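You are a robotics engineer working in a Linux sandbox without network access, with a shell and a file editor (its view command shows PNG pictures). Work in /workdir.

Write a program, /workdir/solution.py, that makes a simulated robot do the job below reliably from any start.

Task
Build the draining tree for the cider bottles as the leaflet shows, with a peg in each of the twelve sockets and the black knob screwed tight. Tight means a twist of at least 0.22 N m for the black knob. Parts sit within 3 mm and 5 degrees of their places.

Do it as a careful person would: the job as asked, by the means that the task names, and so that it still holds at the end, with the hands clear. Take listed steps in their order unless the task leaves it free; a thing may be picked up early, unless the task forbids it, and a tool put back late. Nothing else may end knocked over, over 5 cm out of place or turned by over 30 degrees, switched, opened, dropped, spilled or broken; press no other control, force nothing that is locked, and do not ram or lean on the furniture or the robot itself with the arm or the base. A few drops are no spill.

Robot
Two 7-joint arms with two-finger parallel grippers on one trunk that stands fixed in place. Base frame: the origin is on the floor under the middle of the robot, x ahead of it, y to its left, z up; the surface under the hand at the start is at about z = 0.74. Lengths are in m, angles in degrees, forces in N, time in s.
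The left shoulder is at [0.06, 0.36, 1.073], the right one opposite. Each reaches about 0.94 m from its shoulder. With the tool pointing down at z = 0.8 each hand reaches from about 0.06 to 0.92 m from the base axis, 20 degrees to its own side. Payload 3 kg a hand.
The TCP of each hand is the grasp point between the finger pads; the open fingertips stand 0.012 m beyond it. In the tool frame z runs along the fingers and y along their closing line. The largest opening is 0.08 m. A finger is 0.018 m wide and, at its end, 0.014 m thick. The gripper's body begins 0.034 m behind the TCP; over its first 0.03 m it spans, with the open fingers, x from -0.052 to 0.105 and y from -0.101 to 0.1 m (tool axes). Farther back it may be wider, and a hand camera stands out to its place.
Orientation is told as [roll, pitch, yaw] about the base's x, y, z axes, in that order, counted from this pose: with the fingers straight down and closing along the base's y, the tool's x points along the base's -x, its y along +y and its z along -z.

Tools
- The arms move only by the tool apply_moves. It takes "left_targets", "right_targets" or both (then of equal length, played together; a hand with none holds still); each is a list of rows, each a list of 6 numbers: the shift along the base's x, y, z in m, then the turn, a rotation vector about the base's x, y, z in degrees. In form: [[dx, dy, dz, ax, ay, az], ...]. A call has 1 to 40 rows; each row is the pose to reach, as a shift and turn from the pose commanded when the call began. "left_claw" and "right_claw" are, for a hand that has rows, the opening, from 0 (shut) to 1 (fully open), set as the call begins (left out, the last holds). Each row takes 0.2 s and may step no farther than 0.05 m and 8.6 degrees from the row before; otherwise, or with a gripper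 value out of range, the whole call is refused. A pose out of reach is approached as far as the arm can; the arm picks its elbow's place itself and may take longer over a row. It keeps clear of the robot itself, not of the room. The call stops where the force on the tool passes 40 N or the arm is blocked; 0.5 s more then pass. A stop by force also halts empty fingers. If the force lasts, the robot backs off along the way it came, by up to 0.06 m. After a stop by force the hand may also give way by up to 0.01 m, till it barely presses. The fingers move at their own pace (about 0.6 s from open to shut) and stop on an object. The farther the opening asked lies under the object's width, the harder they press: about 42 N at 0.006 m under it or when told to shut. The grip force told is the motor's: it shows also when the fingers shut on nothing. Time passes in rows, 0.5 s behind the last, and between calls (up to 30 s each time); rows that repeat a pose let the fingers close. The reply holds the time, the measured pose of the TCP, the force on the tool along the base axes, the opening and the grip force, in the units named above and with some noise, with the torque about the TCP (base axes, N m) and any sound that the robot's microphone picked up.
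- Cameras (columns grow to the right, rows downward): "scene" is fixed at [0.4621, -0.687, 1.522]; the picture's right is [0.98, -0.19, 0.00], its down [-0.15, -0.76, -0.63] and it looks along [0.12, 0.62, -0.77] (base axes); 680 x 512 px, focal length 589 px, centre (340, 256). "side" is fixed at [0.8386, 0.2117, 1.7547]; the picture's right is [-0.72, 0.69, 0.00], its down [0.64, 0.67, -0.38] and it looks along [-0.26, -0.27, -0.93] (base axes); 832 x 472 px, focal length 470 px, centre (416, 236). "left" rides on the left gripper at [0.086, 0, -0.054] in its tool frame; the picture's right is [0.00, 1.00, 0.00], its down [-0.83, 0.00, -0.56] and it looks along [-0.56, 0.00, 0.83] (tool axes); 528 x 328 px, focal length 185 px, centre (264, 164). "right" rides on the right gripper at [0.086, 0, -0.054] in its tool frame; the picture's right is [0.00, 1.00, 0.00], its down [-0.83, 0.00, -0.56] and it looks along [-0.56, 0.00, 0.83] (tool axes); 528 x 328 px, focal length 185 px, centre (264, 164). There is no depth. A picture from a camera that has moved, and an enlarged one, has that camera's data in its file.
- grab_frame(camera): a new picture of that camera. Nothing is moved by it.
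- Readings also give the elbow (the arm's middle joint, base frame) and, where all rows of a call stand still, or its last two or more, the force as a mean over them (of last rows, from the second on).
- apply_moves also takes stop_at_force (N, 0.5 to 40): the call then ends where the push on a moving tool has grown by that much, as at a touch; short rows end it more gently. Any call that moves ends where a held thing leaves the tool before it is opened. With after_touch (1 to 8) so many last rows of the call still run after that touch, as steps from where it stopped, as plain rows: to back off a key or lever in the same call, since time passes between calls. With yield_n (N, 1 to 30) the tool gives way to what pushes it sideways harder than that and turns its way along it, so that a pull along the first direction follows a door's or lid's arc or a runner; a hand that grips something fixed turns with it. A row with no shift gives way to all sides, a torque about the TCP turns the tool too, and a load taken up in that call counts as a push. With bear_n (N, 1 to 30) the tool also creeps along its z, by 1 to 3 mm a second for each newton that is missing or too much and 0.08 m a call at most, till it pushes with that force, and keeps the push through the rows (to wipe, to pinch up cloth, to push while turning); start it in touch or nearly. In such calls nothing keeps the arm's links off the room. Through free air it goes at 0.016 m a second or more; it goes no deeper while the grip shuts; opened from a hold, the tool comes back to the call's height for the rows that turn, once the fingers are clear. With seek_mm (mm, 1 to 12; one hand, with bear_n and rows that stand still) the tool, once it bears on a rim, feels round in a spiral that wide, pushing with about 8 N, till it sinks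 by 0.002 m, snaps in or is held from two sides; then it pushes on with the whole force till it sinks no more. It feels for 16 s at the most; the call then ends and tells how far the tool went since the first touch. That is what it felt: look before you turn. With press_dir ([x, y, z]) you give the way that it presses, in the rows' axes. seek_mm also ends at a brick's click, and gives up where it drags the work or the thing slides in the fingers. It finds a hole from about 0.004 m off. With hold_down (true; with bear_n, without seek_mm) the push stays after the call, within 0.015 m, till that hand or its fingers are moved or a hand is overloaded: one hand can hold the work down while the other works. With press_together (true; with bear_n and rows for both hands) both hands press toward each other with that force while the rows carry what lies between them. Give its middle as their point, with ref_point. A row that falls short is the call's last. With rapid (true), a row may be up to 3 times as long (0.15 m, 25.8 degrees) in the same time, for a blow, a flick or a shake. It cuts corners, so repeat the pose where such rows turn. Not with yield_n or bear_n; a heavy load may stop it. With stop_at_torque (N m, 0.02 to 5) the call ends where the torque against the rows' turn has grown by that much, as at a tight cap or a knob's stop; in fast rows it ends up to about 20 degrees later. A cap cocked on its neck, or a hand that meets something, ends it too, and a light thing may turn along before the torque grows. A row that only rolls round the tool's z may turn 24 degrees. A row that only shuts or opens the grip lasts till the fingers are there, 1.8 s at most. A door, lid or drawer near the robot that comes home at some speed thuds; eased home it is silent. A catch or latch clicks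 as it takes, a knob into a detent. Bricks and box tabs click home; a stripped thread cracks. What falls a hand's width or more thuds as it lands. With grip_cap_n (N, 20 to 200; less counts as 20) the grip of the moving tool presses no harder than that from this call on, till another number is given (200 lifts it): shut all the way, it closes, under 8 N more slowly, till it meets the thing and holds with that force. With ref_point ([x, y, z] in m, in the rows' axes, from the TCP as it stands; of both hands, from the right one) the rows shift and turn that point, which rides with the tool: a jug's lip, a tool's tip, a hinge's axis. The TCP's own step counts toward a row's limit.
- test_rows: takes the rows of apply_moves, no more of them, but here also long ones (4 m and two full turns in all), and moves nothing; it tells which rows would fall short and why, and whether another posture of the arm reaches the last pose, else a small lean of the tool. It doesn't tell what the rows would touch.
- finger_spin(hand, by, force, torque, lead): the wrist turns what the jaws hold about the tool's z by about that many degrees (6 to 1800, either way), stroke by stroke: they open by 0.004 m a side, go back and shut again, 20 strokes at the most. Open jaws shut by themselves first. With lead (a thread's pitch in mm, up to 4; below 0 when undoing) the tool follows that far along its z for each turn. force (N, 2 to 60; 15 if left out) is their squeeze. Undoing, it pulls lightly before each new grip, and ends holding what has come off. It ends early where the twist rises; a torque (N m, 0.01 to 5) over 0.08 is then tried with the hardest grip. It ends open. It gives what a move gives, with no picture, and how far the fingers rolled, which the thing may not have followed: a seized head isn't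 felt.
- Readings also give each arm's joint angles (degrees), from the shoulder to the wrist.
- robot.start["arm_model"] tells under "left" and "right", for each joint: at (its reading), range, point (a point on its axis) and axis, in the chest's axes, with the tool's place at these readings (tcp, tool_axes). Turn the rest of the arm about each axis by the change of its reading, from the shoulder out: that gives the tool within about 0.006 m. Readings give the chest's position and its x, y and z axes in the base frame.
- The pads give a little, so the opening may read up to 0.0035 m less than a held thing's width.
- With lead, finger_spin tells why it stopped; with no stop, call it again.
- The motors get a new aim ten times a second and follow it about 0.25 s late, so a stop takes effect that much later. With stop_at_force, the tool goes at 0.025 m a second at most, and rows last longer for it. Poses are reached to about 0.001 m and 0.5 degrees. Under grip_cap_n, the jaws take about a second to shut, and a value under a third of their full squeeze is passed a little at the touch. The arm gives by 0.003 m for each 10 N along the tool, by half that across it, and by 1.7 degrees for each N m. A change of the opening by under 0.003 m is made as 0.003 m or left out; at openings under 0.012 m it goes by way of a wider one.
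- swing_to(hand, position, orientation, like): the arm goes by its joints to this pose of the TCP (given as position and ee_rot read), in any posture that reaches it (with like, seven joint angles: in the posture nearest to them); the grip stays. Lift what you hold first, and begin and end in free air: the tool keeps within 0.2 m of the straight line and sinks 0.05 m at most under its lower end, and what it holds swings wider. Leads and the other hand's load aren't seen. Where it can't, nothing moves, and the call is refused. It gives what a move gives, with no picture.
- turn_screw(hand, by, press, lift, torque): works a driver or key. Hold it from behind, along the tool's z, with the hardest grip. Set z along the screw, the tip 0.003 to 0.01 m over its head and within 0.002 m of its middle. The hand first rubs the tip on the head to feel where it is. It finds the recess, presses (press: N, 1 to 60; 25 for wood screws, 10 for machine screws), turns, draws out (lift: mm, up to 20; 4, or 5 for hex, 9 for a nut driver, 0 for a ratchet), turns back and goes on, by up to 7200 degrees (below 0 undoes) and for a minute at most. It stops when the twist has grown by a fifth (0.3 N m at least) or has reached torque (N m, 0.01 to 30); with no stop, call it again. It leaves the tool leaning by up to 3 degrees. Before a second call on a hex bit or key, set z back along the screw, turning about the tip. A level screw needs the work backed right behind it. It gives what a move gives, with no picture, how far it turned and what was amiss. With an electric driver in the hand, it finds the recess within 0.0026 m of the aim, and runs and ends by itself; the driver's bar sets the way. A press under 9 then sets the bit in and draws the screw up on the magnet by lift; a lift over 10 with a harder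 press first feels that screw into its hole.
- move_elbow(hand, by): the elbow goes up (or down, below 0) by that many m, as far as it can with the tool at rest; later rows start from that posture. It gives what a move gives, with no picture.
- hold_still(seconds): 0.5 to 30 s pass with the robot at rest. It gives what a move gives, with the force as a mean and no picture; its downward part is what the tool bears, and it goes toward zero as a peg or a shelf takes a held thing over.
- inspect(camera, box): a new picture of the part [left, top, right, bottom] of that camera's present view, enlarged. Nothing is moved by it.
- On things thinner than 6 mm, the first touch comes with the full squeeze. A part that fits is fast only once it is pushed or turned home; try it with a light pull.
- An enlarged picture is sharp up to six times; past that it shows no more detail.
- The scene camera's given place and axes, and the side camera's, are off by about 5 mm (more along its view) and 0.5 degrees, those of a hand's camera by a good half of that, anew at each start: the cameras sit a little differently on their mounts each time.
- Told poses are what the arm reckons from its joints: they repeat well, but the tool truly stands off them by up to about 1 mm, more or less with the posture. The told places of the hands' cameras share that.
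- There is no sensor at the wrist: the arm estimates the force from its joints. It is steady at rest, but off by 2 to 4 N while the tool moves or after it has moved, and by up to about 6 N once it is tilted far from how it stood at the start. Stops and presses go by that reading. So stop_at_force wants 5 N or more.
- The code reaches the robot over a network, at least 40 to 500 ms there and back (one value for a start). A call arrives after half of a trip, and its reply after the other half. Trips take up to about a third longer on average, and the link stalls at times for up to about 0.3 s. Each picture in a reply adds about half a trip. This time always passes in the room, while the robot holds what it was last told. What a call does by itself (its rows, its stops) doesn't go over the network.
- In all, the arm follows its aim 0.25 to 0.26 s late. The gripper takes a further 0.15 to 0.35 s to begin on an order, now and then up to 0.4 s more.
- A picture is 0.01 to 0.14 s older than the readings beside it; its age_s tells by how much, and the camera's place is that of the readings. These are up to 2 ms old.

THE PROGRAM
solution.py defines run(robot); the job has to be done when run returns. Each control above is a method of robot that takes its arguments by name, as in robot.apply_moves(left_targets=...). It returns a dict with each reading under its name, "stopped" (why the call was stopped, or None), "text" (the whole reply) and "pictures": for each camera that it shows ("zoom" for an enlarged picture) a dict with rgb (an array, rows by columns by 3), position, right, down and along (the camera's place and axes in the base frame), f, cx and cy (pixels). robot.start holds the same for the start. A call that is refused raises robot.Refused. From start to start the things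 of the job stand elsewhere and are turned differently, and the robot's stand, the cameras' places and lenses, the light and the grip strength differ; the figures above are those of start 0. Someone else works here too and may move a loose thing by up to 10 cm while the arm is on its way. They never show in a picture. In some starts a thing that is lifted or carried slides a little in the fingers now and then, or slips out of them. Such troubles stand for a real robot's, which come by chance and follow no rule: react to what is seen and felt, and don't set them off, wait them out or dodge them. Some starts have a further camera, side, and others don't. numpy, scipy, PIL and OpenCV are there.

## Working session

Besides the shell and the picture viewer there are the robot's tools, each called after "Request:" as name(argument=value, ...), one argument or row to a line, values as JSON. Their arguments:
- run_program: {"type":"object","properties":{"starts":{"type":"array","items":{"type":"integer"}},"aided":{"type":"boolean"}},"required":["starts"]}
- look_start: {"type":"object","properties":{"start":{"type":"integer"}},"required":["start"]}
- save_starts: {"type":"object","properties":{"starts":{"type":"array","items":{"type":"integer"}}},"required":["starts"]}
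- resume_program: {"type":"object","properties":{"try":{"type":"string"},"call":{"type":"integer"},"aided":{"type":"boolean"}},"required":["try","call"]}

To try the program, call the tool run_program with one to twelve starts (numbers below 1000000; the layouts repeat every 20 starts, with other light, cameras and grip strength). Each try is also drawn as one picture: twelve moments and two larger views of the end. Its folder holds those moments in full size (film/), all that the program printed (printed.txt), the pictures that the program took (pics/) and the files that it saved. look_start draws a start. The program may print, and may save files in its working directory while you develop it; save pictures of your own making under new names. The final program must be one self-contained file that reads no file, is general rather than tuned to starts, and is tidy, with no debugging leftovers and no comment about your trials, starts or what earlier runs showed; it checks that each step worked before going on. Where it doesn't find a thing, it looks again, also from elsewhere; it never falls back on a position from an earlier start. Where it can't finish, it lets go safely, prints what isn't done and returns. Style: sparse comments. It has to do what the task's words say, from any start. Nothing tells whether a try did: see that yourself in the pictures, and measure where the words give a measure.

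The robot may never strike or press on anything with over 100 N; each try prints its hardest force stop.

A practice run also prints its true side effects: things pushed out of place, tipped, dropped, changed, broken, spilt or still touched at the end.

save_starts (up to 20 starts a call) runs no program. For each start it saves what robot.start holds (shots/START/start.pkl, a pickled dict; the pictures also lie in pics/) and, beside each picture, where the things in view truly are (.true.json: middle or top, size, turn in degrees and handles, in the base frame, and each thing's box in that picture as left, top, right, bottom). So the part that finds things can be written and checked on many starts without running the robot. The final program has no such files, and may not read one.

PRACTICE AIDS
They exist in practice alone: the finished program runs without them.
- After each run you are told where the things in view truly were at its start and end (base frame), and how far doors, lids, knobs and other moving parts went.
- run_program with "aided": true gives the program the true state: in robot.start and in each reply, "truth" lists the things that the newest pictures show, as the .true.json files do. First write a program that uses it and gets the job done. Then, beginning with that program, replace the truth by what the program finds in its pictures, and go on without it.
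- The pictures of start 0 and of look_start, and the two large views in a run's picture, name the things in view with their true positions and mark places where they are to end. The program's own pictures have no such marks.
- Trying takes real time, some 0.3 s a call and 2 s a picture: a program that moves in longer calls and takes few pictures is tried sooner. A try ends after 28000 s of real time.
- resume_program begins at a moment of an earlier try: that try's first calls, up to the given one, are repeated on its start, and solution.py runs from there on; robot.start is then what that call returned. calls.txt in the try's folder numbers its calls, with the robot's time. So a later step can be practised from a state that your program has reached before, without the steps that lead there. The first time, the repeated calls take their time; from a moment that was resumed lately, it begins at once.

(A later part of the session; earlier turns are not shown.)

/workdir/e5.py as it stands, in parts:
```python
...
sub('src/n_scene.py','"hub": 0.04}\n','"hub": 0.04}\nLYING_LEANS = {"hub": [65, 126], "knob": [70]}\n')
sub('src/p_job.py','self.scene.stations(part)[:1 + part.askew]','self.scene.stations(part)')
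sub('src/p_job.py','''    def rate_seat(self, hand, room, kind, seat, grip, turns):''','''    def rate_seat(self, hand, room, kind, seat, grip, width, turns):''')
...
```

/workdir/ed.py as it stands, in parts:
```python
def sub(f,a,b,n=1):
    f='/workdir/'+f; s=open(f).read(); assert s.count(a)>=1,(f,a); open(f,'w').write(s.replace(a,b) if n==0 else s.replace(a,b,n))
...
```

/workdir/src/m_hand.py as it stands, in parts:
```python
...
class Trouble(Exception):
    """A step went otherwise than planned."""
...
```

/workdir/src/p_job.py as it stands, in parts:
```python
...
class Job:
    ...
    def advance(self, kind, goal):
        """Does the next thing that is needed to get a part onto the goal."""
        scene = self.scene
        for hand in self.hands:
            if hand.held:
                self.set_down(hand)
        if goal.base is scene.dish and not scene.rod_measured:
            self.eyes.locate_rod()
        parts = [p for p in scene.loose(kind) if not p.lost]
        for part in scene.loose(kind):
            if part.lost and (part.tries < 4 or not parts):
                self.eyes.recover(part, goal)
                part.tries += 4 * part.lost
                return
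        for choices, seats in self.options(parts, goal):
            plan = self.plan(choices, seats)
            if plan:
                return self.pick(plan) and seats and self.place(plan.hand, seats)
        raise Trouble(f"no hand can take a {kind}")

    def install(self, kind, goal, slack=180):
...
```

```bash
cd /workdir && cat src/n_scene.py src/o_eyes.py
```

```text
# ---------------------------------------------------------------- what is where

COUNTS = {"dish": 1, "block": 2, "hub": 2, "spacer": 1, "washer": 1, "knob": 1}
FOOTPRINT = {"dish": 0.125, "block": 0.055, "hub": 0.04}
LYING_LEANS = {"hub": [65, 126], "knob": [70, 105]}


class Seat:
    """A place for a part: local is the place's pose on base; lean and roll tell how the part is to lie there.

    The part meets the rod or hole at entry above the place and is in when it is within play of it.
    Only turns about its axis by multiples of period are as good, or any if that is 0.
    """

    def __init__(self, base, local, entry=0.01, play=0.03, period=0, lean=0, roll=None):
        self.base, self.local, self.entry, self.play = base, local, entry, play
        self.period, self.lean, self.roll = period, lean, roll

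    @property
    def T(self):
        return self.base.T @ self.local if self.base else self.local

    def tool_pose(self, kind, grip):
        """Where the tool is in the place, with the part in that grip. With no roll given, the fingers close level."""
        roll = np.degrees(np.arctan2(grip[0, 1], grip[1, 1])) if self.roll is None else self.roll
        return lying(kind, self.lean, roll) @ grip if self.lean else grip


class Scene:
    def __init__(self):
        self.all, self.stack = [], []
        self.dish = self.rod = self.bounds = None
        self.rod_measured = False

    @property
    def things(self):
        """Those whose place is known."""
        return [t for t in self.all if not t.lost and not (t.base and t.base.lost)]

    @property
    def rod_top(self):
        return apply(self.dish.T, [0, 0, ROD_TOP])

    def add(self, kind):
        """A thing that is still to be found, with all that it carries."""
        thing = Thing(kind, pose([0.55, 0, TABLE]))
        thing.lost = True
        self.all.append(thing)
        if kind == "dish":
            self.dish, self.rod = thing, Thing("rod", thing.T, thing)
            self.all += [self.rod, Thing("boss", thing.T, thing)]
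        elif kind == "block":
            self.all += [Thing("peg", thing.T @ hole, thing) for hole in HOLES]
        return thing

    def carried(self, thing):
        """The thing and all that it carries."""
        return [thing] + [c for t in self.all if t.base is thing for c in self.carried(t)]

    def loose(self, kind):
        tree = self.carried(self.dish)
        return [t for t in self.all if t.kind == kind and t not in tree]

    def shift(self, thing, T):
        motion = T @ inv(thing.T)
        for t in self.carried(thing):
            t.T = motion @ t.T

    def cells(self, margin=0.0):
        low, high = self.bounds
        return ((FLOOR[..., :2] > low + margin) & (FLOOR[..., :2] < high - margin)).all(-1)

    def free_cells(self, ignored):
        cells = self.cells()
        for t in self.things:
            if t.kind in FOOTPRINT and t is not ignored:
                cells &= norm(FLOOR[..., :2] - t.T[:2, 3]) > FOOTPRINT[t.kind]
        return cells

    def empty_holes(self, peg):
        pegs = [t.points for t in self.things if t.kind == "peg" and t is not peg]
        seats = [Seat(t, hole, BLOCK[2] - hole[2, 3], 0.02) for t in self.things if t.kind == "block" for hole in HOLES]
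        return [s for s in seats if all(norm(p[:, :2] - s.T[:2, 3]).min() > 0.013 for p in pegs)]

    def free_spots(self, part):
        cells = FLOOR[self.cells(0.09)]
        taken = np.vstack([t.points for t in self.things if t is not part]) * [1, 1, 0]
        cost = 10 * np.maximum(0.11 - cKDTree(taken).query(cells)[0], 0) + norm(cells - [0.52, 0, 0])
        for _ in range(4):
            spot = cells[cost.argmin()]
            yield pose(spot + (TABLE + 0.003) * UP)
            cost[norm(cells - spot) < 0.13] = np.inf

    def stations(self, part, before=None):
        """Sets of seats on which the part can be put down to be taken anew: upright, lying, or as it lay before."""
        spots = list(self.free_spots(part))
        yield self.empty_holes(part) if part.kind == "peg" else [Seat(None, T) for T in spots]
        for lean in LYING_LEANS.get(part.kind, [90]) if part.askew else []:
            yield [Seat(None, T, lean=side * lean) for T in spots for side in (1, -1)]
        if before is not None:
            roll = np.degrees(np.arctan2(before[2, 1], -before[2, 0]))
            yield [Seat(None, rise(0.003) @ T, 0.03, 0.06, lean=lean_of(before), roll=roll) for T in spots]


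# ---------------------------------------------------------------- both arms

class Arms:
    def __init__(self, robot, scene):
        reading = dict(robot.start)
        self.hands, self.scene = [Hand(robot, name, reading) for name in HANDS], scene
        self.aim = self.hands[0].chain, self.hands[0].q

    def other(self, hand):
        return self.hands[hand is self.hands[0]]

    def obstacles(self, hand):
        """The things that this hand has to keep clear of, and balls that stand for the rest of the robot."""
        other = self.other(hand)
        robot = [(*h.chain.points[1] - depth * UP, 0.13 if h is other else 0.1)
                 for h in self.hands for depth in (0.1, 0.2, 0.3)] + [(*other.chain.points[1], 0.175)]
        if other.parked:
            forearm = other.chain.links(other.q[None])[0]
            grip = apply(other.T, [(0, y, z) for y in (-0.06, 0, 0.06) for z in (-0.05, -0.13)] + [(0.06, 0, -0.06)])
            robot += [(*p, 0.1) for p in (*np.linspace(other.chain.points[1], forearm[0], 5), *forearm, *grip)]
        return [t for t in self.scene.things if t is not hand.held], robot

    def room(self, hand):
        return Room(*self.obstacles(hand), self.scene.bounds[1][0])

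    def go(self, hand, posture):
        """Takes the hand to a posture, clear of all things and with the other hand out of the way."""
        other = self.other(hand)
        if not other.parked:
            self.travel(other, other.parking)
        self.aim = hand.chain, posture
        self.travel(hand, posture)

    def shun(self):
        """Has the planning turn from the posture that a hand was last sent to."""
        chain, posture = self.aim
        chain.shunned.append(posture)

    def travel(self, hand, posture):
        def space(postures):
            return np.column_stack([room.space(hand.chain, postures, hand.gap, load) for room in rooms])

        things, robot = self.obstacles(hand)
        rooms = Room(things, far_edge=self.scene.bounds[1][0]), Room([], robot)
        load = hand.held.balls_at(hand.hold)[::3] if hand.held else None
        way = route(hand.chain, space, hand.q, posture, hand.rest)
        if way is None:
            raise Trouble("there is no free way for the arm")
        for stop in way:
            hand.swing(stop)


# ---------------------------------------------------------------- looking

LOOKOUTS = [(0.63, 0.26), (0.52, 0.12), (0.68, 0.42), (0.48, 0.4), (0.7, 0.15)]


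def lookout(hand, x, y):
    return hand.posture_for(pose([x, y, 1.15], tool(0, -28)))


class Eyes:
    def __init__(self, arms, scene):
        self.arms, self.hands, self.scene = arms, arms.hands, scene

    def frame(self, hand, picture):
        return View(picture, hand.camera(), hand.gain, [Body(gripper(hand.gap), hand.T)] + self.scene.things)

    def view(self, hand, points=None, margin=0.01):
        return self.frame(hand, hand.picture(points, margin))

    def share_seen(self, view, thing):
        return view.without(*self.scene.carried(thing)).sees(thing.points).mean()

    def calibrate(self, hand):
        """Finds the hand camera's colour cast and its true place on the gripper."""
        hand.gain = white_balance(self.view(hand))
        best = 0
        for gap in (0.08, 0.05, 0.025):
            hand.open(gap)
            picture = hand.picture(apply(hand.T, pads(hand.gap).edges[:, :2].reshape(-1, 3)))
            mount, share = mount_from_pads(picture, hand.gap, hand.gain)
            if share > best:
                best, hand.mount = share, mount
            if best > 0.7:
                break
        if best < 0.4:
            raise Trouble(f"the {hand.name} camera doesn't show the fingers clearly")

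    def survey(self):
        scene, (x, y) = self.scene, LOOKOUTS[0]
        for hand in self.hands:
            hand.move(rise(max(SAFE_HEIGHT - hand.T[2, 3], 0)) @ hand.T)
        for hand in sorted(self.hands, key=lambda h: h.side * h.T[1, 3]):
            hand.swing(lookout(hand, x, y * hand.side))
        for hand in self.hands:
            self.calibrate(hand)
        views = {hand: self.view(hand) for hand in self.hands}
        scene.bounds = table_bounds(list(views.values()))
        leaflet, score = search_leaflet(list(views.values()), scene.bounds[1][0])
        if score > 0.3:
            scene.all.append(Thing("leaflet", leaflet))
        for kind, count in COUNTS.items():
            for _ in range(count):
                for view in views.values():
                    view.blockers[1:] = scene.things
                self.spot(scene.add(kind), views)
        for thing in [t for t in scene.all if t.lost]:
            self.find(thing)

    def lookouts(self, near):
        """Takes a hand to one place over the table after another, beginning above near."""
        hands = sorted(self.hands, key=lambda h: (not h.held, -h.side * near[1]))
        places = [(hands[0], np.clip(near[0] + 0.08, 0.45, 0.7), np.clip(near[1], -0.45, 0.45))]
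        for hand, x, y in places + [(hand, x, y * hand.side) for x, y in LOOKOUTS for hand in hands]:
            posture = lookout(hand, x, y)
            if posture is not None and not self.arms.other(hand).held:
                self.arms.go(hand, posture)
                yield hand

    def sight(self, centre, points, axis, distances, tilts):
        """Takes two close pictures of the points, from two sides of their axis."""
        poses = np.array([pose(centre, tool(a, t)) @ rise(-d) for a in TURNS for t in tilts for d in distances])
        options = []
        for hand in self.hands:
            cost, postures = rate_strokes(hand.chain, hand.q, self.arms.room(hand), poses[:, None], hand.gap)
            cost += 0.5 * hand.parked + 4 * norm(poses[:, :3, 3] - centre)
            for k in np.flatnonzero(np.isfinite(cost)):
                others = [t for t in self.scene.things if t.kind != "dish" and norm(t.middle - centre) > 0.002]
                view = View(hand.lens, poses[k] @ hand.mount, blockers=[Body(gripper(hand.gap), poses[k])] + others)
                cost[k] += 5 * (1 - view.sees(points).mean())
            across = unit(np.cross((poses @ hand.mount)[:, :3, 3] - centre, axis))
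            pairs = cost[:, None] + cost + 6 * np.abs(across @ across.T)
            options.append((pairs.min(), hand, postures[list(np.unravel_index(pairs.argmin(), pairs.shape))]))
        cost, hand, postures = min(options, key=lambda o: o[0])
        views = []
        for posture in postures if np.isfinite(cost) else ():
            self.arms.go(hand, posture)
            views.append(self.view(hand, points, 0.025))
        return views

    def sight_part(self, part):
        return self.sight(part.middle, part.points, part.T[:3, 2], (0.08, 0.13, 0.19, 0.27), (0, 25))

    # ---- things that stand upright

    def settle(self, views, thing, shape=None):
        """Fits a thing near its known pose. Tells whether it is there."""
        views, shape = [view.without(*self.scene.carried(thing)) for view in views], shape or thing.shape
        yaws = {"hub": range(-12, 13, 2), "block": range(-4, 5, 2)}.get(thing.kind, [0])
        shifts = grid(0.008, 0.0015)
        T, _ = sweep(views, shape, [thing.T @ spin(a) for a in yaws], shifts, penalty=5 * norm(shifts))
        motion, share = fit(views, [(shape, T)], [0.003, 0.003, 1e-6, 0.2, 0.2, 5 if len(yaws) > 1 else 1e-6], T)
        if share > 0.45:
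            self.scene.shift(thing, level(motion @ T, thing.T[2, 3]))
        return share > 0.45

    def spot(self, thing, views):
        """Searches the views, a dict by hand, for the thing and makes sure of it in a closer picture."""
        scene, before = self.scene, thing.T
        clear = {hand: view.without(*scene.carried(thing)) for hand, view in views.items()}
        cells = scene.free_cells(thing) & np.any([view.overlooks(FLOOR + TABLE * UP) for view in views.values()], 0)
        for score, T in search(list(clear.values()), thing.kind, cells)[:3]:
            if score < 0.15:
                break
            scene.shift(thing, pose(T[:3, 3], before[:3, :3]) if thing is scene.dish else T)
            for hand in sorted(clear, key=lambda h: norm(clear[h].eye - T[:3, 3])):
                shown = self.share_seen(clear[hand], thing) > 0.4
                if shown and self.settle([self.view(hand, thing.points, 0.015)], thing):
                    if thing.kind == "block" and thing.T[:3, 0] @ before[:3, 0] < 0:
                        scene.shift(thing, thing.T @ spin(180))
                    thing.lost = False
                    scene.rod_measured &= thing is not scene.dish
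                    return True
        scene.shift(thing, before)
        return False

    def find(self, thing):
        """Looks for the thing from one place after another."""
        if not any(self.spot(thing, {hand: self.view(hand)}) for hand in self.lookouts(thing.middle)):
            if thing.kind not in GRASPS:
                raise Trouble(f"the {thing.kind} is nowhere to be seen")
            thing.lost = True

    def notice_moves(self, hand):
        """Looks over the table for things that no longer stand where they did. Tells if there were any."""
        view, moved = self.view(hand), False
        for thing in [t for t in self.scene.things if t.kind in COUNTS and not t.base and not t.askew]:
            clear, before = view.without(*self.scene.carried(thing)), thing.T
            if view.overlooks(thing.T[:3, 3]) and self.share_seen(view, thing) > 0.7:
                if sweep([clear], thing.shape, [thing.T], grid(0.006, 0.002), LOOKS[thing.kind].band)[1] < 0.25:
                    moved |= self.spot(thing, {hand: view}) and norm((thing.T - before)[:3, 3]) > 0.008
        return moved

    # ---- the rod

    def measure_rod(self, views, sigma, axes):
        """Fits the rod's top and tells whether it is there."""
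        scene, top = self.scene, self.scene.rod_top
        motion, share = fit([view.without(scene.rod) for view in views], [(scene.rod.shape, scene.rod.T)],
                            sigma, pose(top, axes), (0.005, 0.003, 0.002, 0.001, 0.0006))
        if share > 0.4:
            scene.shift(scene.dish, pose((apply(motion, top) - top) * [1, 1, 0]) @ scene.dish.T)
        return share > 0.4

    def locate_rod(self):
        for _ in range(3):
            top = self.scene.rod_top
            views = self.sight(top, top + np.outer([0.002, -0.06], UP), UP, (0.035, 0.06), (0,))
            if self.measure_rod(views, [0.003, 0.003, 0.001, 0.5, 0.5, 1e-6], np.eye(3)):
                self.scene.rod_measured = True
                return
            self.find(self.scene.dish)
        raise Trouble("the rod isn't seen clearly")

    def dish_stays(self, hand):
        """Whether the dish is where it was, as far as the hand's camera can tell."""
        dish, before = self.scene.dish, self.scene.dish.T
        view = self.view(hand, dish.points)
        if self.share_seen(view, dish) < 0.2:
            return True
        stays = self.settle([view], dish) and norm((dish.T - before)[:3, 3]) < 0.007
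        self.scene.shift(dish, before)
        return stays

    # ---- before taking and before putting in

    def locate(self, hand, part):
        """Measures the place of the part under the hand. Tells whether it is there."""
        ground = part.base or part
        view = self.view(hand, np.vstack([part.points, ground.points]))
        if not part.askew:
            return self.settle([view], ground)
        T, share = fit_freely([view.without(part, *floors(self.scene.things))], part.shape, [part.T], CLOSELY)
        part.T = rest_on_floor(part.shape, T, self.scene.things)
        return share > 0.4

    def measure_hold(self, view, hand):
        """Finds how the held part sits in the fingers now. Tells whether it is seen there."""
        def best(motions, handicap):
            fits = [(fit([view], [(part.shape, M @ part.T)], sigma, hand.T), M) for M in motions]
            return max(((share - handicap, motion @ M) for (motion, share), M in fits), key=lambda f: f[0])

        part, sigma = hand.held, [0.0015, 0.0004, 0.0015, 0.3, 1.5, 0.3]
        view = view.without(part)
        found = [best([np.eye(4)], 0), best(along(-part.T[:3, 2], np.arange(0.003, 0.026, 0.003)), 0.05)]
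        if max(f[0] for f in found) < 0.5:
            found.append(best([hand.T @ pose([x, 0, z], rot([0, a, 0])) @ inv(hand.T) for a in (-16, -8, 0, 8, 16)
                               for x in np.arange(-0.008, 0.009, 0.004) for z in np.arange(0, 0.017, 0.004)], 0.15))
        share, motion = max(found, key=lambda f: f[0])
        if part.kind == "peg":
            # Its slide along its axis shows too poorly to go by; the hole's bottom is felt instead.
            before, after = (apply(inv(T), hand.T[:3, 3])[2] for T in (part.T, motion @ part.T))
            motion = pose((after - before) * (motion @ part.T)[:3, 2]) @ motion
        if share > 0.25:
            part.T = motion @ part.T
            hand.hold = inv(hand.T) @ part.T
        return share > 0.25

    def check_approach(self, hand, seat):
        """Measures the held part and the seat before it. Returns the seat's pose."""
        scene, part, base = self.scene, hand.held, seat.base
        target = scene.rod_top + np.outer([0, -0.07], UP) if base is scene.dish else (base or part).points
        view = self.view(hand, np.vstack([part.points, target]))
        if not self.measure_hold(view, hand) and base:
            raise Trouble(f"the {part.kind} isn't seen clearly in the fingers")
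        if base is scene.dish:
            side = unit(hand.T[:3, 1] * [1, 1, 0])
            axes = np.column_stack([np.cross(side, UP), side, UP])
            there = self.measure_rod([view], [1e-6, 0.001, 0.001, 0.5, 0.5, 1e-6], axes) or self.dish_stays(hand)
        else:
            there = not base or self.share_seen(view, base) < 0.5 or self.settle([view], base)
        if not there:
            self.find(base.bottom)
            raise Trouble(f"the {base.kind} isn't where it was")
        if base and part.kind == "peg":
            mouth = seat.T @ rise(seat.entry)
            motion, share = fit([view.without(base)], [(MOUTH, mouth)], [0.0015, 0.0015] + [1e-6] * 4, mouth)
            if share > 0.65:
                return motion @ seat.T
        return seat.T

    # ---- after putting in, and after a fall

    def seated(self, views, part, seat):
        """Whether the views show the part on the seat. If so, it is noted there."""
        part.T, part.base = seat.T, seat.base
        if not views:
            return False
        if part.kind == "peg":
            self.settle(views, seat.base)
        elif part.kind in ("spacer", "hub") and seat.base:
            for hub in self.scene.stack[:1]:
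                self.settle(views, hub, with_pegs(hub, self.scene.carried(hub)[1:]))
        views, T = [view.without(part) for view in views], seat.T
        if part.kind == "hub":
            T, _ = sweep(views, part.shape, [T @ spin(a) for a in range(-30, 30, 3)], grid(0.002, 0.001))
        sag = 3 if part.kind == "peg" else 0.5
        motion, share = fit(views, [(part.shape, T)], [0.001] * 3 + [sag, sag, 3 * (part.kind == "hub") + 1e-6], T)
        if share < 0.45 or vote(views, part.shape, motion @ T, np.zeros((1, 3)), 0.0015)[0] < 0.12:
            return False
        part.T, part.askew = seat.T @ spin(yaw_of(inv(seat.T) @ motion @ T)), False
        return True

    def confirm(self, part, seat, hand=None):
        """Looks whether the part is on the seat: from where the hand is, then from nearby. If not, it is lost."""
        part.T, part.lost = seat.T, False
        there = hand and self.seated([self.view(hand, part.points, 0.02)], part, seat)
        if not (there or self.seated(self.sight_part(part), part, seat)):
            part.base, part.lost = None, True
        return not part.lost

    def examine(self, part, T):
        """Looks closely at a pose that a fallen part may have. If the part is near it, it is noted there."""
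        scene = self.scene
        part.T, part.lost = T, False
        views = [view.without(part) for view in self.sight_part(part)]
        part.lost = True
        near = norm(FLOOR[..., :2] - part.middle[:2]) < 0.04
        poses = [T for _, T in search_fallen(views, part.kind, near, scene.things)[:5]] if views else []
        if poses:
            views = [view.without(*floors(scene.things)) for view in views]
            T, share = fit_freely(views, part.shape, poses)
            if part.kind == "peg":
                T, share = fit_freely(views, part.shape, T @ along(UP, np.arange(-0.009, 0.0091, 0.003)))
            if share > 0.55:
                part.T, part.lost = rest_on_floor(part.shape, T, scene.things), False
                part.askew = lean_of(part.T) > 0.5 or abs(part.T[2, 3] - TABLE) > 0.001
        return not part.lost

    def hunt(self, part, near):
        """Searches the table for a fallen part, beginning near that point. Tells whether it was found."""
        scene, tried = self.scene, list(part.dismissed)
        least = 0.45 if part.kind == "peg" else 0.15
        for hand in self.lookouts(near):
            view = self.frame(hand, hand.panorama())
            for block in [t for t in scene.things if t.kind == "block" and view.overlooks(t.middle)]:
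                if self.share_seen(view, block) > 0.8:
                    self.settle([view], block)
            cells = scene.cells(0.018) & view.overlooks(FLOOR + TABLE * UP)
            found = search_fallen([view], part.kind, cells, scene.things)
            found = [(score, apply(T, part.shape.middle), T) for score, T in found if score > least]
            for _, middle, T in sorted(found, key=lambda f: 0.3 * norm(f[1] - near) - f[0])[:3]:
                if sum(norm(middle - p) < 0.02 for p in tried) < 2:
                    tried.append(middle)
                    if self.examine(part, T):
                        return True
        return False

    def recover(self, part, goal):
        """Looks for a lost part, first on the seats that it may have fallen onto, and at what it may have hit."""
        if part.base:
            self.find(part.bottom)
        scene, last, part.base = self.scene, part.T, None
        for seat in [goal] + (scene.empty_holes(part) if part.kind == "peg" else []):
            offset = apply(inv(seat.T), last[:3, 3])
            if norm(offset[:2]) < 0.015 and offset[2] < seat.entry + 0.1 and self.confirm(part, seat):
                return
        if not self.hunt(part, last[:3, 3]):
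            part.T = last
            return
        for thing in [t for t in scene.things if t.kind in HEIGHTS and not (t is part or t.base or t.askew)]:
            if cKDTree(part.points).query(thing.points)[0].min() < 0.04:
                self.find(thing)
```

```bash
cd /workdir && cat ed.py && python3 - <<'E'
from ed import *
sub('src/p_job.py','''        raise Trouble(f"no hand can take a {kind}")
''','''        for part in [p for p in parts if p.askew]:
            part.lost = True
            part.dismissed.append(part.middle)
        raise Trouble(f"no hand can take a {kind}")
''')
E
./mk.sh && cat src/z_debug.py src/z_drop.txt && cat mock.py
```

```text
def sub(f,a,b,n=1):
    f='/workdir/'+f; s=open(f).read(); assert s.count(a)>=1,(f,a); open(f,'w').write(s.replace(a,b) if n==0 else s.replace(a,b,n))
def between(f,a,b,new):
    f='/workdir/'+f; s=open(f).read(); i=s.index(a); j=s.index(b,i) if b else len(s); open(f,'w').write(s[:i]+new+s[j:])


# ---- debugging layer (not part of the final program)
import time as _time, pickle as _pickle, sys as _sys, traceback as _tb
np.set_printoptions(precision=1, suppress=True, linewidth=200)
_LOG = open('log.txt', 'w', buffering=1); _JOB = [None]; _N = [0]; _T0 = _time.time(); _CALLS = [0]; _FITS = []
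def _rd(): return _JOB[0].hands[0].reading
def _log(*a): print(f"[{_rd()['time_s']:.0f}|{_CALLS[0]}]" if _JOB[0] else '', *a, file=_LOG)
def _truth(T, shape):
    tr = _rd().get('truth') or []
    if len(shape.edges) or not tr: return ''
    c = apply(T, [0, 0, 0.033] if len(shape.cylinders) > 8 else shape.middle if shape is not SHAPES['dish'] and shape is not SHAPES['rod'] else [0, 0, 0.116])
    t = min(tr, key=lambda t: norm(c - t['centre']))
    return f" truth{(c - t['centre']) * 1000}" + (f" dyaw {wrap(yaw_of(T) - t['yaw'], 60):.1f}" if 'hub' in t['name'] else '') if norm(c - t['centre']) < 0.02 else ''
def _dump(views, shape, T0, T, share, who, sigma=None, frame=None):
    _N[0] += 1; name = next((n for n, s in SHAPES.items() if s is shape), 'pads' if len(shape.edges) else 'hub+'); D = inv(T0) @ T
    _log(f"  fit#{_N[0]} {who} {name} share {share:.2f} d{D[:3, 3] * 1000} r{rotvec(D[:3, :3])} at{T[:3, 3] * 1000} L{lean_of(T):.0f}" + _truth(T, shape))
    if not views: return
    _pickle.dump(([dict(rgb=cv2.imencode('.jpg', np.clip(v.rgb, 0, 255).astype(np.uint8), [1, 97])[1], f=v.f, cx=v.centre[0], cy=v.centre[1], camera=v.camera, blockers=[(getattr(b, 'kind', None) or b.shape.boxes[0][0][1] * 2, b.T) for b in v.blockers]) for v in views], name, [T0], sigma, frame, (), T @ inv(T0), share, who), open(f'fit{_N[0]:03d}.pkl', 'wb'))
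    ims = []
    for v in views:
        im = np.clip(v.rgb, 0, 255)[:, :, ::-1].astype(np.uint8).copy()
        for u in v.project(apply(T, v.outline(shape, T)[0])): im[int(u[1]), int(u[0])] = (0, 255, 0)
        cv2.putText(im, f"{_N[0]} {who} {share:.2f}", (3, 14), 0, 0.5, (0, 255, 255), 1); ims.append(cv2.resize(im, (528, 328), interpolation=cv2.INTER_AREA))
    cv2.imwrite(f'fit{_N[0]:03d}.jpg', np.hstack(ims))
_fit = fit
def fit(views, parts, sigma, frame, *a, **k):
    M, share = _fit(views, parts, sigma, frame, *a, **k); f = _sys._getframe(1)
    while f.f_code.co_name.startswith('<'): f = f.f_back
    if f.f_code.co_name == 'best': _FITS.append((share, M @ parts[0][1]))
    elif f.f_code.co_name != 'fit_freely': _dump(views, parts[0][0], parts[0][1], M @ parts[0][1], share, f.f_code.co_name, sigma, frame)
    return M, share
_ff = fit_freely
def fit_freely(views, shape, poses, *a):
    T, share = _ff(views, shape, poses, *a); _dump(views, shape, poses[len(poses) // 2 if len(poses) == 7 else 0], T, share, _sys._getframe(1).f_code.co_name); return T, share
_sf = search_fallen
def search_fallen(views, kind, allowed, things):
    t = _time.process_time(); found = _sf(views, kind, allowed, things)
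    _log(f"  search {kind} {len(views)} cpu {_time.process_time() - t:.1f}", ' '.join(f"{s:.2f}{(apply(T, SHAPES[kind].middle) * 1000).round().astype(int)}L{lean_of(T):.0f}" for s, T in found[:4]))
    if len(views) == 1 and found: _dump(views, SHAPES[kind], found[0][1], found[0][1], found[0][0], 'panorama')
    return found
_mh = Eyes.measure_hold
def _jmh(self, view, hand):
    H = hand.hold; T0 = hand.held.T; _FITS.clear(); r = _mh(self, view, hand); D = hand.hold @ inv(H)
    share = min(_FITS, key=lambda f: np.abs(f[1] - hand.held.T).max())[0]
    _dump([view.without(hand.held)], hand.held.shape, T0, hand.held.T, share, 'measure_hold', None, hand.T)
    if norm(D[:3, 3]) > 0.0025 or norm(rotvec(D[:3, :3])) > 1.5: _log(f"SLID {hand.held.kind} {D[:3, 3] * 1000} {rotvec(D[:3, :3])} n{len(_FITS)}", ' '.join(f'{f[0]:.2f}' for f in _FITS[:9]))
    return r
Eyes.measure_hold = _jmh
class _Robot:
    def __init__(self, robot): self._r = robot; self.start = robot.start; self.Refused = robot.Refused
    def __getattr__(self, control):
        def call(**k):
            name = k.get('hand') or k.get('camera') or ('left' if 'left_targets' in k else 'right')
            try: r = getattr(self._r, control)(**k); _CALLS[0] += 1
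            except self.Refused as e: _log('  REFUSED', control, str(e)[:300], 'q', np.array(_rd()[name + '_joint angles']), 'to', np.array(k.get('like', 0))); raise
            extra = [l[:110] for l in r['text'].split('\n') if l.startswith(('heard', 'fingers rolled', 'strokes'))]
            if r['stopped'] or extra: _log(f"  {name} {control} {(r['stopped'] or '')[:75]} {extra or ''} p{np.array(r[name + '_position']) * 1000} gap {r[name + '_finger_gap']}")
            if control == 'swing_to' and not r['stopped'] and np.abs(np.array(r[name + '_joint angles']) - k['like']).max() > 20: _log('  posture off', np.array(r[name + '_joint angles']), np.array(k['like']))
            if k.get(name + '_claw') == 0: _log(f"  grip gap {r[name + '_finger_gap']}")
            return r
        return call
def _wrap(cls, name, show=lambda a, r: ''):
    f = getattr(cls, name)
    def g(self, *a, **k):
        t = _time.process_time()
        try: r = f(self, *a, **k)
        except Trouble as e:
            if not hasattr(e, 'told'): _log(f"{name}: TROUBLE {e}"); e.told = 1
            raise
        s = show(a, r)
        if s is not None: _log(f"{name} {s} cpu {_time.process_time() - t:.1f}")
        return r
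    setattr(cls, name, g)
_sn = lambda S: (S[0].base.kind if S[0].base else f'table{S[0].lean}') if S else '-'
def _ps(a, p):
    if not p: return f'NONE to {_sn(a[1])}'
    G = inv(p.way.T) @ p.way.stroke[-1]; part = p.way.part
    return f"{'ASKEW ' * bool(part.askew)}{part.kind} to {_sn(a[1])} {p.hand.name} cost {p.cost:.2f} tilt {180 - lean_of(G):.0f} lean {180 - lean_of(p.way.stroke[-1]):.0f} h {G[2, 3] * 1000:.0f} w {p.grip.width * 1000:.0f} at{part.T[:3, 3] * 1000} q{p.posture.round()}"
_wrap(Job, 'plan', _ps)
_wrap(Job, 'feed', lambda a, r: f"left {(a[0].T - a[1])[:3, 3] @ a[2] * 1000:.1f} F{a[0].reading[a[0].name + '_ft_force']}")
_wrap(Job, 'bring', lambda a, r: f"last {r[2] * 1000:.0f} q{a[0].q.round()} gap {a[0].gap}")
_wrap(Job, 'pick', lambda a, r: None if r else 'again')
_wrap(Job, 'set_down'); _wrap(Job, 'advance', lambda a, r: None); _wrap(Job, 'install', lambda a, r: None)
_wrap(Job, 'thread', lambda a, r: a[0] + ' ' + ' '.join(f"{yaw_of(t.T):.1f}" + _truth(t.T, t.shape) for t in _JOB[0].scene.stack if t.kind == 'hub'))
_wrap(Eyes, 'find', lambda a, r: a[0].kind)
_wrap(Eyes, 'recover', lambda a, r: f"{a[0].kind} {'LOST' if a[0].lost else 'found'} L{lean_of(a[0].T):.0f} at{a[0].middle * 1000}" + _truth(a[0].T, a[0].shape))
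_wrap(Eyes, 'notice_moves', lambda a, r: 'MOVED' if r else None)
_wrap(Eyes, 'survey', lambda a, r: f"{_JOB[0].scene.bounds} " + ' '.join(f"{t.kind}{t.T[:2, 3] * 1000}" for t in _JOB[0].scene.things if t.kind != 'peg'))
_init = Job.__init__
def _jinit(self, robot): _init(self, robot); _JOB[0] = self
Job.__init__ = _jinit
_opt = Job.options
def _jopt(self, parts, goal):
    fallen = [p for p in parts if p.askew]
    if fallen:
        A = self.scene.all; _pickle.dump(dict(all=[(t.kind, t.T, A.index(t.base) if t.base else None, t.askew, t.lost) for t in A], part=A.index(fallen[0]), bounds=self.scene.bounds, q=[h.q for h in self.hands],
            seat=(A.index(goal.base), goal.local, goal.entry, goal.play, goal.period)), open(f'plan{_CALLS[0]}.pkl', 'wb'))
    return _opt(self, parts, goal)
Job.options = _jopt
_run = run
def run(robot):
    try: _run(_Robot(robot))
    except Exception: _log('CRASH', ' < '.join(f'{f.name}:{f.lineno}' for f in _tb.extract_tb(_sys.exc_info()[2])[::-1] if f.name != 'g'), repr(_sys.exc_info()[1])); print('CRASH')
    finally: _log(f"real {_time.time() - _T0:.0f} cpu {_time.process_time():.0f}")
_route = route
def route(chain, space, start, goal, rest):
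    t = _time.process_time(); way = _route(chain, space, start, goal, rest)
    if way is None or _time.process_time() - t > 3: _log(f"  route {None if way is None else len(way)} cpu {_time.process_time() - t:.1f}", space(np.array([start, goal])) * 1000)
    return way


# ---- injected drops (practice only)
_DROP = dict(armed=None, count=0, carry=None, rng=None)
_P = dict(hub=0.4, spacer=0.5, washer=0.4, knob=0.6, peg=0.2)
_swing = Hand.swing
def _dswing(self, goal):
    D = _DROP
    if D['rng'] is None: D['rng'] = np.random.default_rng(int(abs(self.robot.start['left_position'][0] * 1e4) + self.lens['rgb'].sum()) + _SEED)
    part, rng = self.held, D['rng']
    if part and not hasattr(part, 'rolled'):
        part.rolled = 1; D['armed'] = part if rng.random() < _P[part.kind] and D['count'] < _MAX else None
    line = joint_line(self.q, goal); P = self.chain.forward(line)[0]
    if part and D['armed'] is part and (norm((P[-1] - P[0])[:3, 3]) > 0.12 or rng.random() < 0.4):
        D['armed'] = None; D['count'] += 1
        k = int(rng.uniform(0.1, 0.97) * len(line))
        if k > 1: _swing(self, line[k])
        rest = self.chain.forward(np.linspace(line[k], goal, 200))[0]; T = self.T; rows = []; last = T
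        for Q in rest:
            if norm((Q - last)[:3, 3]) > 0.04 or norm(rotvec(Q[:3, :3] @ last[:3, :3].T)) > 7 or Q is rest[-1]:
                rows.append([*(Q[:3, 3] - T[:3, 3]).tolist(), *rotvec(Q[:3, :3] @ T[:3, :3].T).tolist()]); last = Q
        self.robot.apply_moves(**{self.name + '_targets': rows[:4] or [[0] * 6], self.name + '_claw': (min(self.gap + 0.03, 0.08)) / 0.08})
        _log(f"DROP {part.kind} at {T[:3, 3] * 1000} lean {lean_of(T @ self.hold):.0f}")
        self.call('apply_moves', **{self.name + '_targets': [[0] * 6], self.name + '_claw': 0.001})
    return _swing(self, goal)
Hand.swing = _dswing
import sys,os,pickle,importlib.util,numpy as np
import lib as L
from lib import *
COL=dict(hub=(130,35,30),spacer=(40,55,90),washer=(200,170,70),knob=(45,46,48),peg=(185,150,115),dish=(205,200,182),rod=(130,128,120),block=(145,120,92),leaflet=(180,172,155))
_r=lambda k:0.106*np.array([np.cos(k*np.pi/24),np.sin(k*np.pi/24),0])+[0,0,0.019]
DISHR=Shape(None,upright((0.0,0.0078,0.1))+[(_r(k),_r(k+1),0.003) for k in range(48)]); DISHR=Shape(None,upright((0.0,0.0078,0.1),(0.021,0.022,0.1088)))
class Refused(Exception): pass
class Mock:
    Refused=Refused
    def __init__(s,n,events=None):
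        s.start=pickle.load(open(f'/workdir/shots/{n}/start.pkl','rb')); lay=pickle.load(open(f'/workdir/lay/{n}.pkl','rb')); s.near=lay['near']
        s.th=[]; s.t=0; s.rng=np.random.default_rng(n); s.events=events; s.worst=1; s.nspin=0; s.picks=0
        for k,T in lay['things']:
            t=Thing(k,T); s.th.append(t)
            if k=='dish': s.dish=t; s.th.append(Thing('rod',T,t))
            if k=='block': s.th+=[Thing('peg',T@H,t) for H in HOLES]
        s.ch={h:Chain(s.start,h) for h in HANDS}; s.q={h:np.array(s.start[h+'_joint angles'],float) for h in HANDS}
        s.gap={h:0.08 for h in HANDS}; s.held={h:None for h in HANDS}; s.hold={}
        s.mount={h:pose(MOUNT[:3,3]+s.rng.normal(0,0.002,3),rot(s.rng.normal(0,0.17,3))@MOUNT[:3,:3]) for h in HANDS}
    def T(s,h): return s.ch[h].forward(s.q[h][None])[0][0]
    def reply(s,stopped=None,**k):
        r=dict(stopped=stopped,text='',time_s=s.t,**k)
        for h in HANDS:
            T=s.T(h); r[h+'_position']=T[:3,3].round(4).tolist(); r[h+'_ee_rot']=Rotation.from_matrix(T[:3,:3]@DOWNWARD).as_euler('xyz',degrees=True).round(1).tolist()
            r[h+'_joint angles']=s.q[h].round(1).tolist(); r[h+'_finger_gap']=s.gap[h]; r[h+'_ft_force']=[0,0,0]
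        return r
    def setq(s,h,q):
        s.q[h]=q
        if s.held[h]: s.held[h].T=s.T(h)@s.hold[h]
    def watch(s,h,qs,what):
        f=Room([t for t in s.th if t is not s.held[h]],far_edge=s.near+0.72).space(s.ch[h],np.array(qs),s.gap[h]).min()
        if f<-0.0015: print(f'  mock: {h} touches something in {what} at t={s.t:.0f}: {f*1000:.1f}',[(t.kind,(t.middle*1000).round(),(Room([t]).space(s.ch[h],np.array(qs),s.gap[h])*1000).round()[::3]) for t in s.th if t is not s.held[h] and Room([t]).space(s.ch[h],np.array(qs),s.gap[h]).min()<-0.0015])
    def stack_top(s,p): return TABLE+BOSS_TOP+sum(HEIGHTS[t.kind] for t in s.th if t.kind in HEIGHTS and t.base is s.dish and t is not p)
    def sunk(s,p):
        if p.kind=='peg':
            for hub in [t for t in s.th if t.kind=='hub' and t.base is s.dish]:
                for S in SOCKETS:
                    for e in(0,0.11):
                        x=apply(inv(hub.T@S),apply(p.T,[0,0,e]))
                        if norm(x[:2])<0.007 and -0.04<x[2]<0: return (-x[2]-(0.03 if norm(x[:2])<0.0025 else 0)),hub
        elif norm((p.T-s.dish.T)[:2,3])<0.012:
            z=min(p.T[2,3],apply(p.T,[0,0,HEIGHTS[p.kind]])[2]); off=norm((p.T-s.dish.T)[:2,3])
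            return (TABLE+ROD_TOP if off>0.003 else TABLE+SHOULDER if off>0.0015 and p.kind!='knob' else s.stack_top(p)+0.008*(p.kind=='knob'))-z,s.dish
        return TABLE-p.points[:,2].min()-0.0005,None
    def fall(s,p):
        others=[t for t in s.th if t is not p]; B=p.shape.balls; air=(p.points[:,2]-B[:,3]-floor_under(p.points,others)).min()
        if air<0.006:
            if air>-0.003: p.T=rise(-air)@p.T
            return
        tree=cKDTree(np.vstack([t.points for t in others])); c=p.middle; rng=s.rng
        for k in range(5000):
            lean=rng.choice(dict(hub=[65,126,0],spacer=[90,90,0],washer=[0],knob=[70,180,0],peg=[90])[p.kind]); xy=c[:2]+rng.normal(0,0.04+k*2e-5,2)
            z=floor_under(np.array([[*xy,0]]),others)[0]; p.T=pose([*xy,z])@spin(rng.uniform(0,360))@lying(p.kind,lean,30); P=p.points
            f=floor_under(P,others)
            if np.ptp(f)<0.002 and z<0.75 and (tree.query(P)[0]-B[:,3]).min()>0.004 and s.near+0.05<xy[0]<0.8: print(f'  mock: {p.kind} lies L{lean} at',(p.middle*1000).round()); return
    def apply_moves(s,stop_at_force=None,**k):
        h='left' if 'left_targets' in k else 'right'; rows=np.array(k[h+'_targets'],float); assert len(rows)<=40
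        d=np.diff(np.vstack([np.zeros(6),rows]),axis=0); assert norm(d[:,:3]).max()<=0.05
        if h+'_claw' in k:
            g=k[h+'_claw']*0.08; p=s.held[h]
            if p and g>s.gap[h]:
                s.held[h]=None; _,p.base=s.sunk(p)
                if p.base is s.dish: p.T=pose([*s.dish.T[:2,3],s.stack_top(p)])@spin(yaw_of(p.T))
                elif p.base is None: s.fall(p)
            elif not p:
                for t in s.th:
                    if t.kind=='hub' and g<0.052<s.gap[h] and s.gap[h]<0.064:
                        x=apply(inv(s.T(h)),t.points); m=(np.abs(x[:,0])<0.009)&(np.abs(x[:,1])<s.gap[h]/2)&(np.abs(x[:,2]-0.003)<0.009)
                        if m.any() and np.ptp(x[m,1])>0.04: s.held[h]=t; s.hold[h]=inv(s.T(h))@t.T; t.base=None; g=np.ptp(x[m,1])-0.001; break
                    if t.kind in GRASPS and g<GRASPS[t.kind].width<s.gap[h]:
                        x=apply(inv(s.T(h)),apply(t.T,np.outer(np.linspace(0,HEIGHTS.get(t.kind,0.11),40),UP)))
                        m=(np.abs(x[:,0])<0.009)&(np.abs(x[:,1])<s.gap[h]/2)&(np.abs(x[:,2]-0.003)<0.009)
                        if m.any(): s.held[h]=t; s.hold[h]=pose([0,-x[m,1].mean(),0])@inv(s.T(h))@t.T; t.base=None; g=GRASPS[t.kind].width-0.001; s.picks+=1; break
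            else: g=s.gap[h]
            s.gap[h]=g
        T0=s.T(h); qs=[s.q[h]]; prev=np.zeros(6)
        for r in rows:
            for f in np.linspace(0,1,(int(norm((r-prev)[:3])/0.001) if stop_at_force and s.held[h] else 0)+2)[1:]:
                x=prev+(r-prev)*f; q,ok=s.ch[h].solve(pose(T0[:3,3]+x[:3],rot(x[3:])@T0[:3,:3])[None],s.q[h][None],5)
                b=s.sunk(s.held[h])[0] if s.held[h] else 0
                old=s.q[h]; s.setq(h,q[0])
                if s.held[h] and s.sunk(s.held[h])[0]>max(b,0.0005)+1e-4: s.setq(h,old); s.watch(h,qs,'rows'); return s.reply('force')
            if not ok[0]: print('  mock: row out of reach',s.t)
            prev=r; qs.append(s.q[h]); s.t+=0.2
        s.watch(h,qs,'rows'); s.t+=0.5
        if s.events: s.events(s,h,'rows')
        return s.reply()
    def swing_to(s,hand,position,orientation,like):
        s.watch(hand,joint_line(s.q[hand],np.array(like)),'swing'); s.t+=1+np.abs(s.q[hand]-like).max()/50; s.setq(hand,np.array(like))
        if s.events: s.events(s,hand,'swing')
        return s.reply()
    def finger_spin(s,hand,**k):
        s.nspin+=1; s.t+=60; s.apply_moves(**{hand+'_targets':[[0]*6],hand+'_claw':0.7})
        return s.reply('the twist at the wrist rose to the torque asked for' if s.nspin>2 else None)
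    def render(s,h,box):
        z=528/(box[2]-box[0]); P=dict(rgb=np.zeros((328,528,3)),f=185.1*z,cx=(264-box[0])*z,cy=(164-box[1])*z)
        T=s.T(h); v=View(P,T@s.mount[h]); uv=np.stack(np.meshgrid(np.arange(528)+.5,np.arange(328)+.5),-1).reshape(-1,2); R=v.ray(uv)
        g=v.ground(uv,TABLE); dist=norm(g-v.eye); on=(g[:,0]>s.near)&(g[:,0]<s.near+0.72)&(g[:,1]>-0.6)&(g[:,1]<0.7)
        im=np.where(on[:,None],[85.,105,118],[150.,135,110]); y=s.gap[h]/2
        B=[(t.shape,t.T,COL[t.kind]) for t in s.th if t.kind!='dish']+[(DISHR,s.dish.T,COL['dish'])]+[(Shape(None,boxes=mirrored([((-.0087,y,-.00605),(.0087,y+.00817,.009)),((.008,y,-.00605),(.00871,y+.00933,.009))])),T,(50,50,50)),
           (Shape(None,boxes=mirrored([((-.0086,y+.00817,-.036),(.0086,y+.014,.009))])+[((-.02,-.1,-.11),(.02,.1,-.034))],spacing=0.05),T,(210,210,210))]
        for sh,Tb,c in B:
            e=apply(inv(Tb),v.eye); r=R@Tb[:3,:3]; i=np.flatnonzero(norm(np.cross(r,sh.middle-e))<sh.radius)
            if len(i):
                d=sh.hits(e,r[i]); m=(d<dist[i])&(d>0)
                if sh is DISHR:
                    inner=norm((e+r[i]*np.where(m,d,0)[:,None])[:,:2])<0.1; d=np.where(m&inner,(0.0078-e[2])/r[i][:,2],d); m=(d<dist[i])&(d>0)
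                dist[i[m]]=d[m]; im[i[m]]=c
        P['rgb']=np.clip(cv2.GaussianBlur(im.reshape(328,528,3),(0,0),0.8)+s.rng.normal(0,2,(328,528,3)),0,255).astype(np.uint8); return P
    def grab_frame(s,camera): return s.reply(pictures={camera:s.render(camera,[0,0,528,328])})
    def inspect(s,camera,box): return s.reply(pictures={'zoom':s.render(camera,box)})
    def verdict(s):
        on=[t for t in s.th if t.base is s.dish and t.kind!='rod']; on.sort(key=lambda t:t.T[2,3]); hubs=[t for t in on if t.kind=='hub']
        return ' '.join(t.kind for t in on)+f" pegs {[sum(t.base is h for t in s.th) for h in hubs]} stagger {wrap(yaw_of(hubs[-1].T)-yaw_of(hubs[0].T)-30,60) if hubs else 0:.1f} t={s.t:.0f}"
def go(n,events=None,tag=''):
    d=f'/workdir/mk/{n}{tag}'; os.system(f'rm -rf {d}'); os.makedirs(d); os.chdir(d)
    sp=importlib.util.spec_from_file_location('sol','/workdir/solution.py'); m=importlib.util.module_from_spec(sp); sp.loader.exec_module(m)
    r=Mock(n,events); m.run(r); print(n,tag,r.verdict(),open('log.txt').read().split('\n')[-2]); os.system("grep -h 'CRASH\\|TROUBLE' log.txt | cut -c1-220 | head -5")
if __name__=='__main__':
    for n in sys.argv[1:]: go(int(n))
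```

```bash
cd /workdir && cat feas.py t16.py && cat t16.out | tail -40
```

```text
import sys,pickle,numpy as np, lib as L
from lib import *
class R:
    Refused=Exception
    def __init__(s,n): s.start=pickle.load(open(f'/workdir/shots/{n}/start.pkl','rb'))
def load(f,n=None):
    d=pickle.load(open(f,'rb')); import re
    n=int(re.search(r'start(\d+)',f).group(1))%20 if n is None else n
    job=Job(R(n)); S=job.scene; S.bounds=d['bounds']
    for k,T,b,a,l in d['all']:
        t=Thing(k,T); t.askew,t.lost=a,l; S.all.append(t)
    for t,x in zip(S.all,d['all']): t.base=S.all[x[2]] if x[2] is not None else None
    S.dish=next(t for t in S.all if t.kind=='dish'); S.rod=next(t for t in S.all if t.kind=='rod')
    for h,q in zip(job.hands,d['q']): setq(h,q)
    b,*r=d['seat']; return job,S.all[d['part']],Seat(S.all[b],*r)
def setq(h,q):
    T=h.chain.forward(q[None])[0][0]; h.reading[h.name+'_joint angles']=q; h.reading[h.name+'_position']=T[:3,3]
    h.reading[h.name+'_ee_rot']=Rotation.from_matrix(T[:3,:3]@DOWNWARD).as_euler('xyz',degrees=True)
def show(p):
    if p is None: return 'NONE'
    G=inv(p.way.T)@p.way.stroke[-1]; return f"{p.hand.name} cost {p.cost:.1f} tilt {180-lean_of(G):.0f} lean {180-lean_of(p.way.stroke[-1]):.0f} h {G[2,3]*1000:.0f} w {p.grip.width*1000:.0f}"
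def first(job,part,goal):
    for i,(c,s) in enumerate(job.options([part],goal)):
        p=job.plan(c,s)
        if p: return ('pinch' if not s else i),p
    return 'none',None
def layout(n,move={}):
    lay=pickle.load(open(f'/workdir/lay/{n}.pkl','rb')); job=Job(R(n)); S=job.scene; S.bounds=(np.array([lay['near'],-0.6]),np.array([lay['near']+0.72,0.7]))
    for k,T in lay['things']:
        if k=='leaflet': S.all.append(Thing(k,T)); continue
        t=S.add(k); S.shift(t,pose([*move.get(k,(0,0)),0])@T); t.lost=False
    for h in job.hands: setq(h,h.parking)
    return job
def put(job,kind,yaw=0):
    S=job.scene; t=S.loose(kind)[0]; t.T=pose(S.dish.T[:3,3]+UP*(BOSS_TOP+sum(HEIGHTS[x.kind] for x in S.stack)))@spin(yaw); t.base=S.dish; S.stack.append(t); return t
def fill(job,hub,ks):
    for k in ks: p=job.scene.loose('peg')[0]; p.T=hub.T@SOCKETS[k]@rise(-0.03); p.base=hub
def sock(hub,k): return Seat(hub,SOCKETS[k]@rise(-0.03),0.03,0.018)
from feas import *
import collections,time
def scenario(seed,kind,lean,where):
    rng=np.random.default_rng(seed); job=layout(int(rng.integers(10))); S=job.scene; goal=None
    def seat(k,yaw=0):
        h=BOSS_TOP+sum(HEIGHTS[t.kind] for t in S.stack); return Seat(S.dish,rise(h)@spin(yaw-yaw_of(S.dish.T)),ROD_TOP-h,0.018,60*(k=='hub'))
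    tier=rng.integers(2); n=int(rng.integers(6)); order=[0,5,1,4,2,3]
    for k in ['hub','peg','spacer','hub2','washer','knob','peg2']:
        if k==kind+('2' if tier and kind in('hub','peg') else ''):
            if kind=='peg': fill(job,hub,order[:n]); goal=sock(hub,order[n])
            else: goal=seat(kind,30*(k=='hub'))
            break
        if k=='peg': fill(job,hub,range(6))
        else:
            t=put(job,k.rstrip('2'),30*(k=='hub'))
            if k[:3]=='hub': hub=t
    part=S.loose(kind)[0]; part.base=None; others=[t for t in S.things if t is not part]; tree=cKDTree(np.vstack([t.points for t in others]))
    for _ in range(20000):
        r=rng.uniform(0.02,0.08) if where=='dish' else rng.uniform(0.12,0.33); a=rng.uniform(0,6.3); p=S.dish.T[:3,3]+[r*np.cos(a),r*np.sin(a),0.0078*(where=='dish')]
        part.T=pose(p)@spin(rng.uniform(0,360))@lying(kind,lean,30); P=part.points
        if p[0]>S.bounds[0][0]+0.05 and p[0]<0.88 and (P[:,2]-part.shape.balls[:,3]-floor_under(P,others)).min()>-0.0005 and (tree.query(P)[0]-part.shape.balls[:,3]).min()>0.003 and (where!='dish' or norm((P-S.dish.T[:3,3])[P[:,2]<0.772,:2]).min()>0.02):
            part.askew=True; return job,part,goal
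    return None,None,None
if __name__=='__main__':
  for spec in sys.argv[2:]:
    kind,lean,where=spec.split(':'); C=collections.Counter(); bad=[]; t=time.time()
    for seed in range(int(sys.argv[1])):
        job,part,goal=scenario(seed,kind,float(lean),where)
        if not job: continue
        i,p=first(job,part,goal)
        if not p: bad.append(seed)
        elif p.cost>12: i=f'{i}!'
        C[i]+=1
    print(spec,dict(C),bad,f'{time.time()-t:.0f}s',flush=True)
washer:0:dish {'none': 16, 0: 3, 'pinch': 1} [0, 1, 2, 3, 4, 5, 6, 7, 8, 9, 11, 13, 15, 17, 18, 19] 188s
spacer:0:dish {0: 17, 'none': 3} [6, 7, 11] 96s
spacer:90:dish {'none': 12, 'pinch': 7, 0: 1} [0, 1, 2, 3, 5, 7, 8, 9, 11, 13, 15, 19] 299s
knob:0:dish {1: 8, 'none': 12} [1, 2, 3, 5, 7, 8, 9, 11, 13, 15, 17, 18] 175s
knob:70:dish {'none': 17, 'pinch': 3} [0, 1, 2, 3, 4, 5, 6, 7, 8, 9, 11, 13, 15, 16, 17, 18, 19] 141s
knob:180:dish {'none': 16, 3: 4} [0, 1, 2, 3, 4, 5, 6, 7, 8, 9, 11, 13, 15, 17, 18, 19] 152s
knob:180:table {3: 17, 'pinch': 2, 'none': 1} [4] 71s
peg:90:dish {'pinch': 7, '0!': 3, 0: 2, 'none': 7, 'pinch!': 1} [4, 9, 12, 13, 14, 15, 16] 670s
peg:90:table {0: 14, 'none': 2, 'pinch': 3, 1: 1} [1, 4] 178s
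```

```bash
cd /workdir && export OMP_NUM_THREADS=1 OPENBLAS_NUM_THREADS=1 && (python3 mock.py 0 2 4 > m0.out 2>&1 & python3 mock.py 1 3 5 > m1.out 2>&1; wait; cat m0.out m1.out)
```

```text
0  hub spacer hub washer knob pegs [6, 6] stagger 0.1 t=570 [570|338] real 95 cpu 93
2  hub spacer hub washer knob pegs [6, 6] stagger -0.0 t=601 [601|355] real 152 cpu 238
4  hub spacer hub washer knob pegs [6, 6] stagger -0.1 t=583 [583|346] real 139 cpu 370
1  hub spacer hub washer knob pegs [6, 6] stagger 0.1 t=570 [570|344] real 87 cpu 87
3  hub spacer hub washer knob pegs [6, 6] stagger -0.0 t=571 [571|337] real 136 cpu 219
5  hub spacer hub washer knob pegs [6, 6] stagger -0.0 t=576 [576|344] real 144 cpu 357
```

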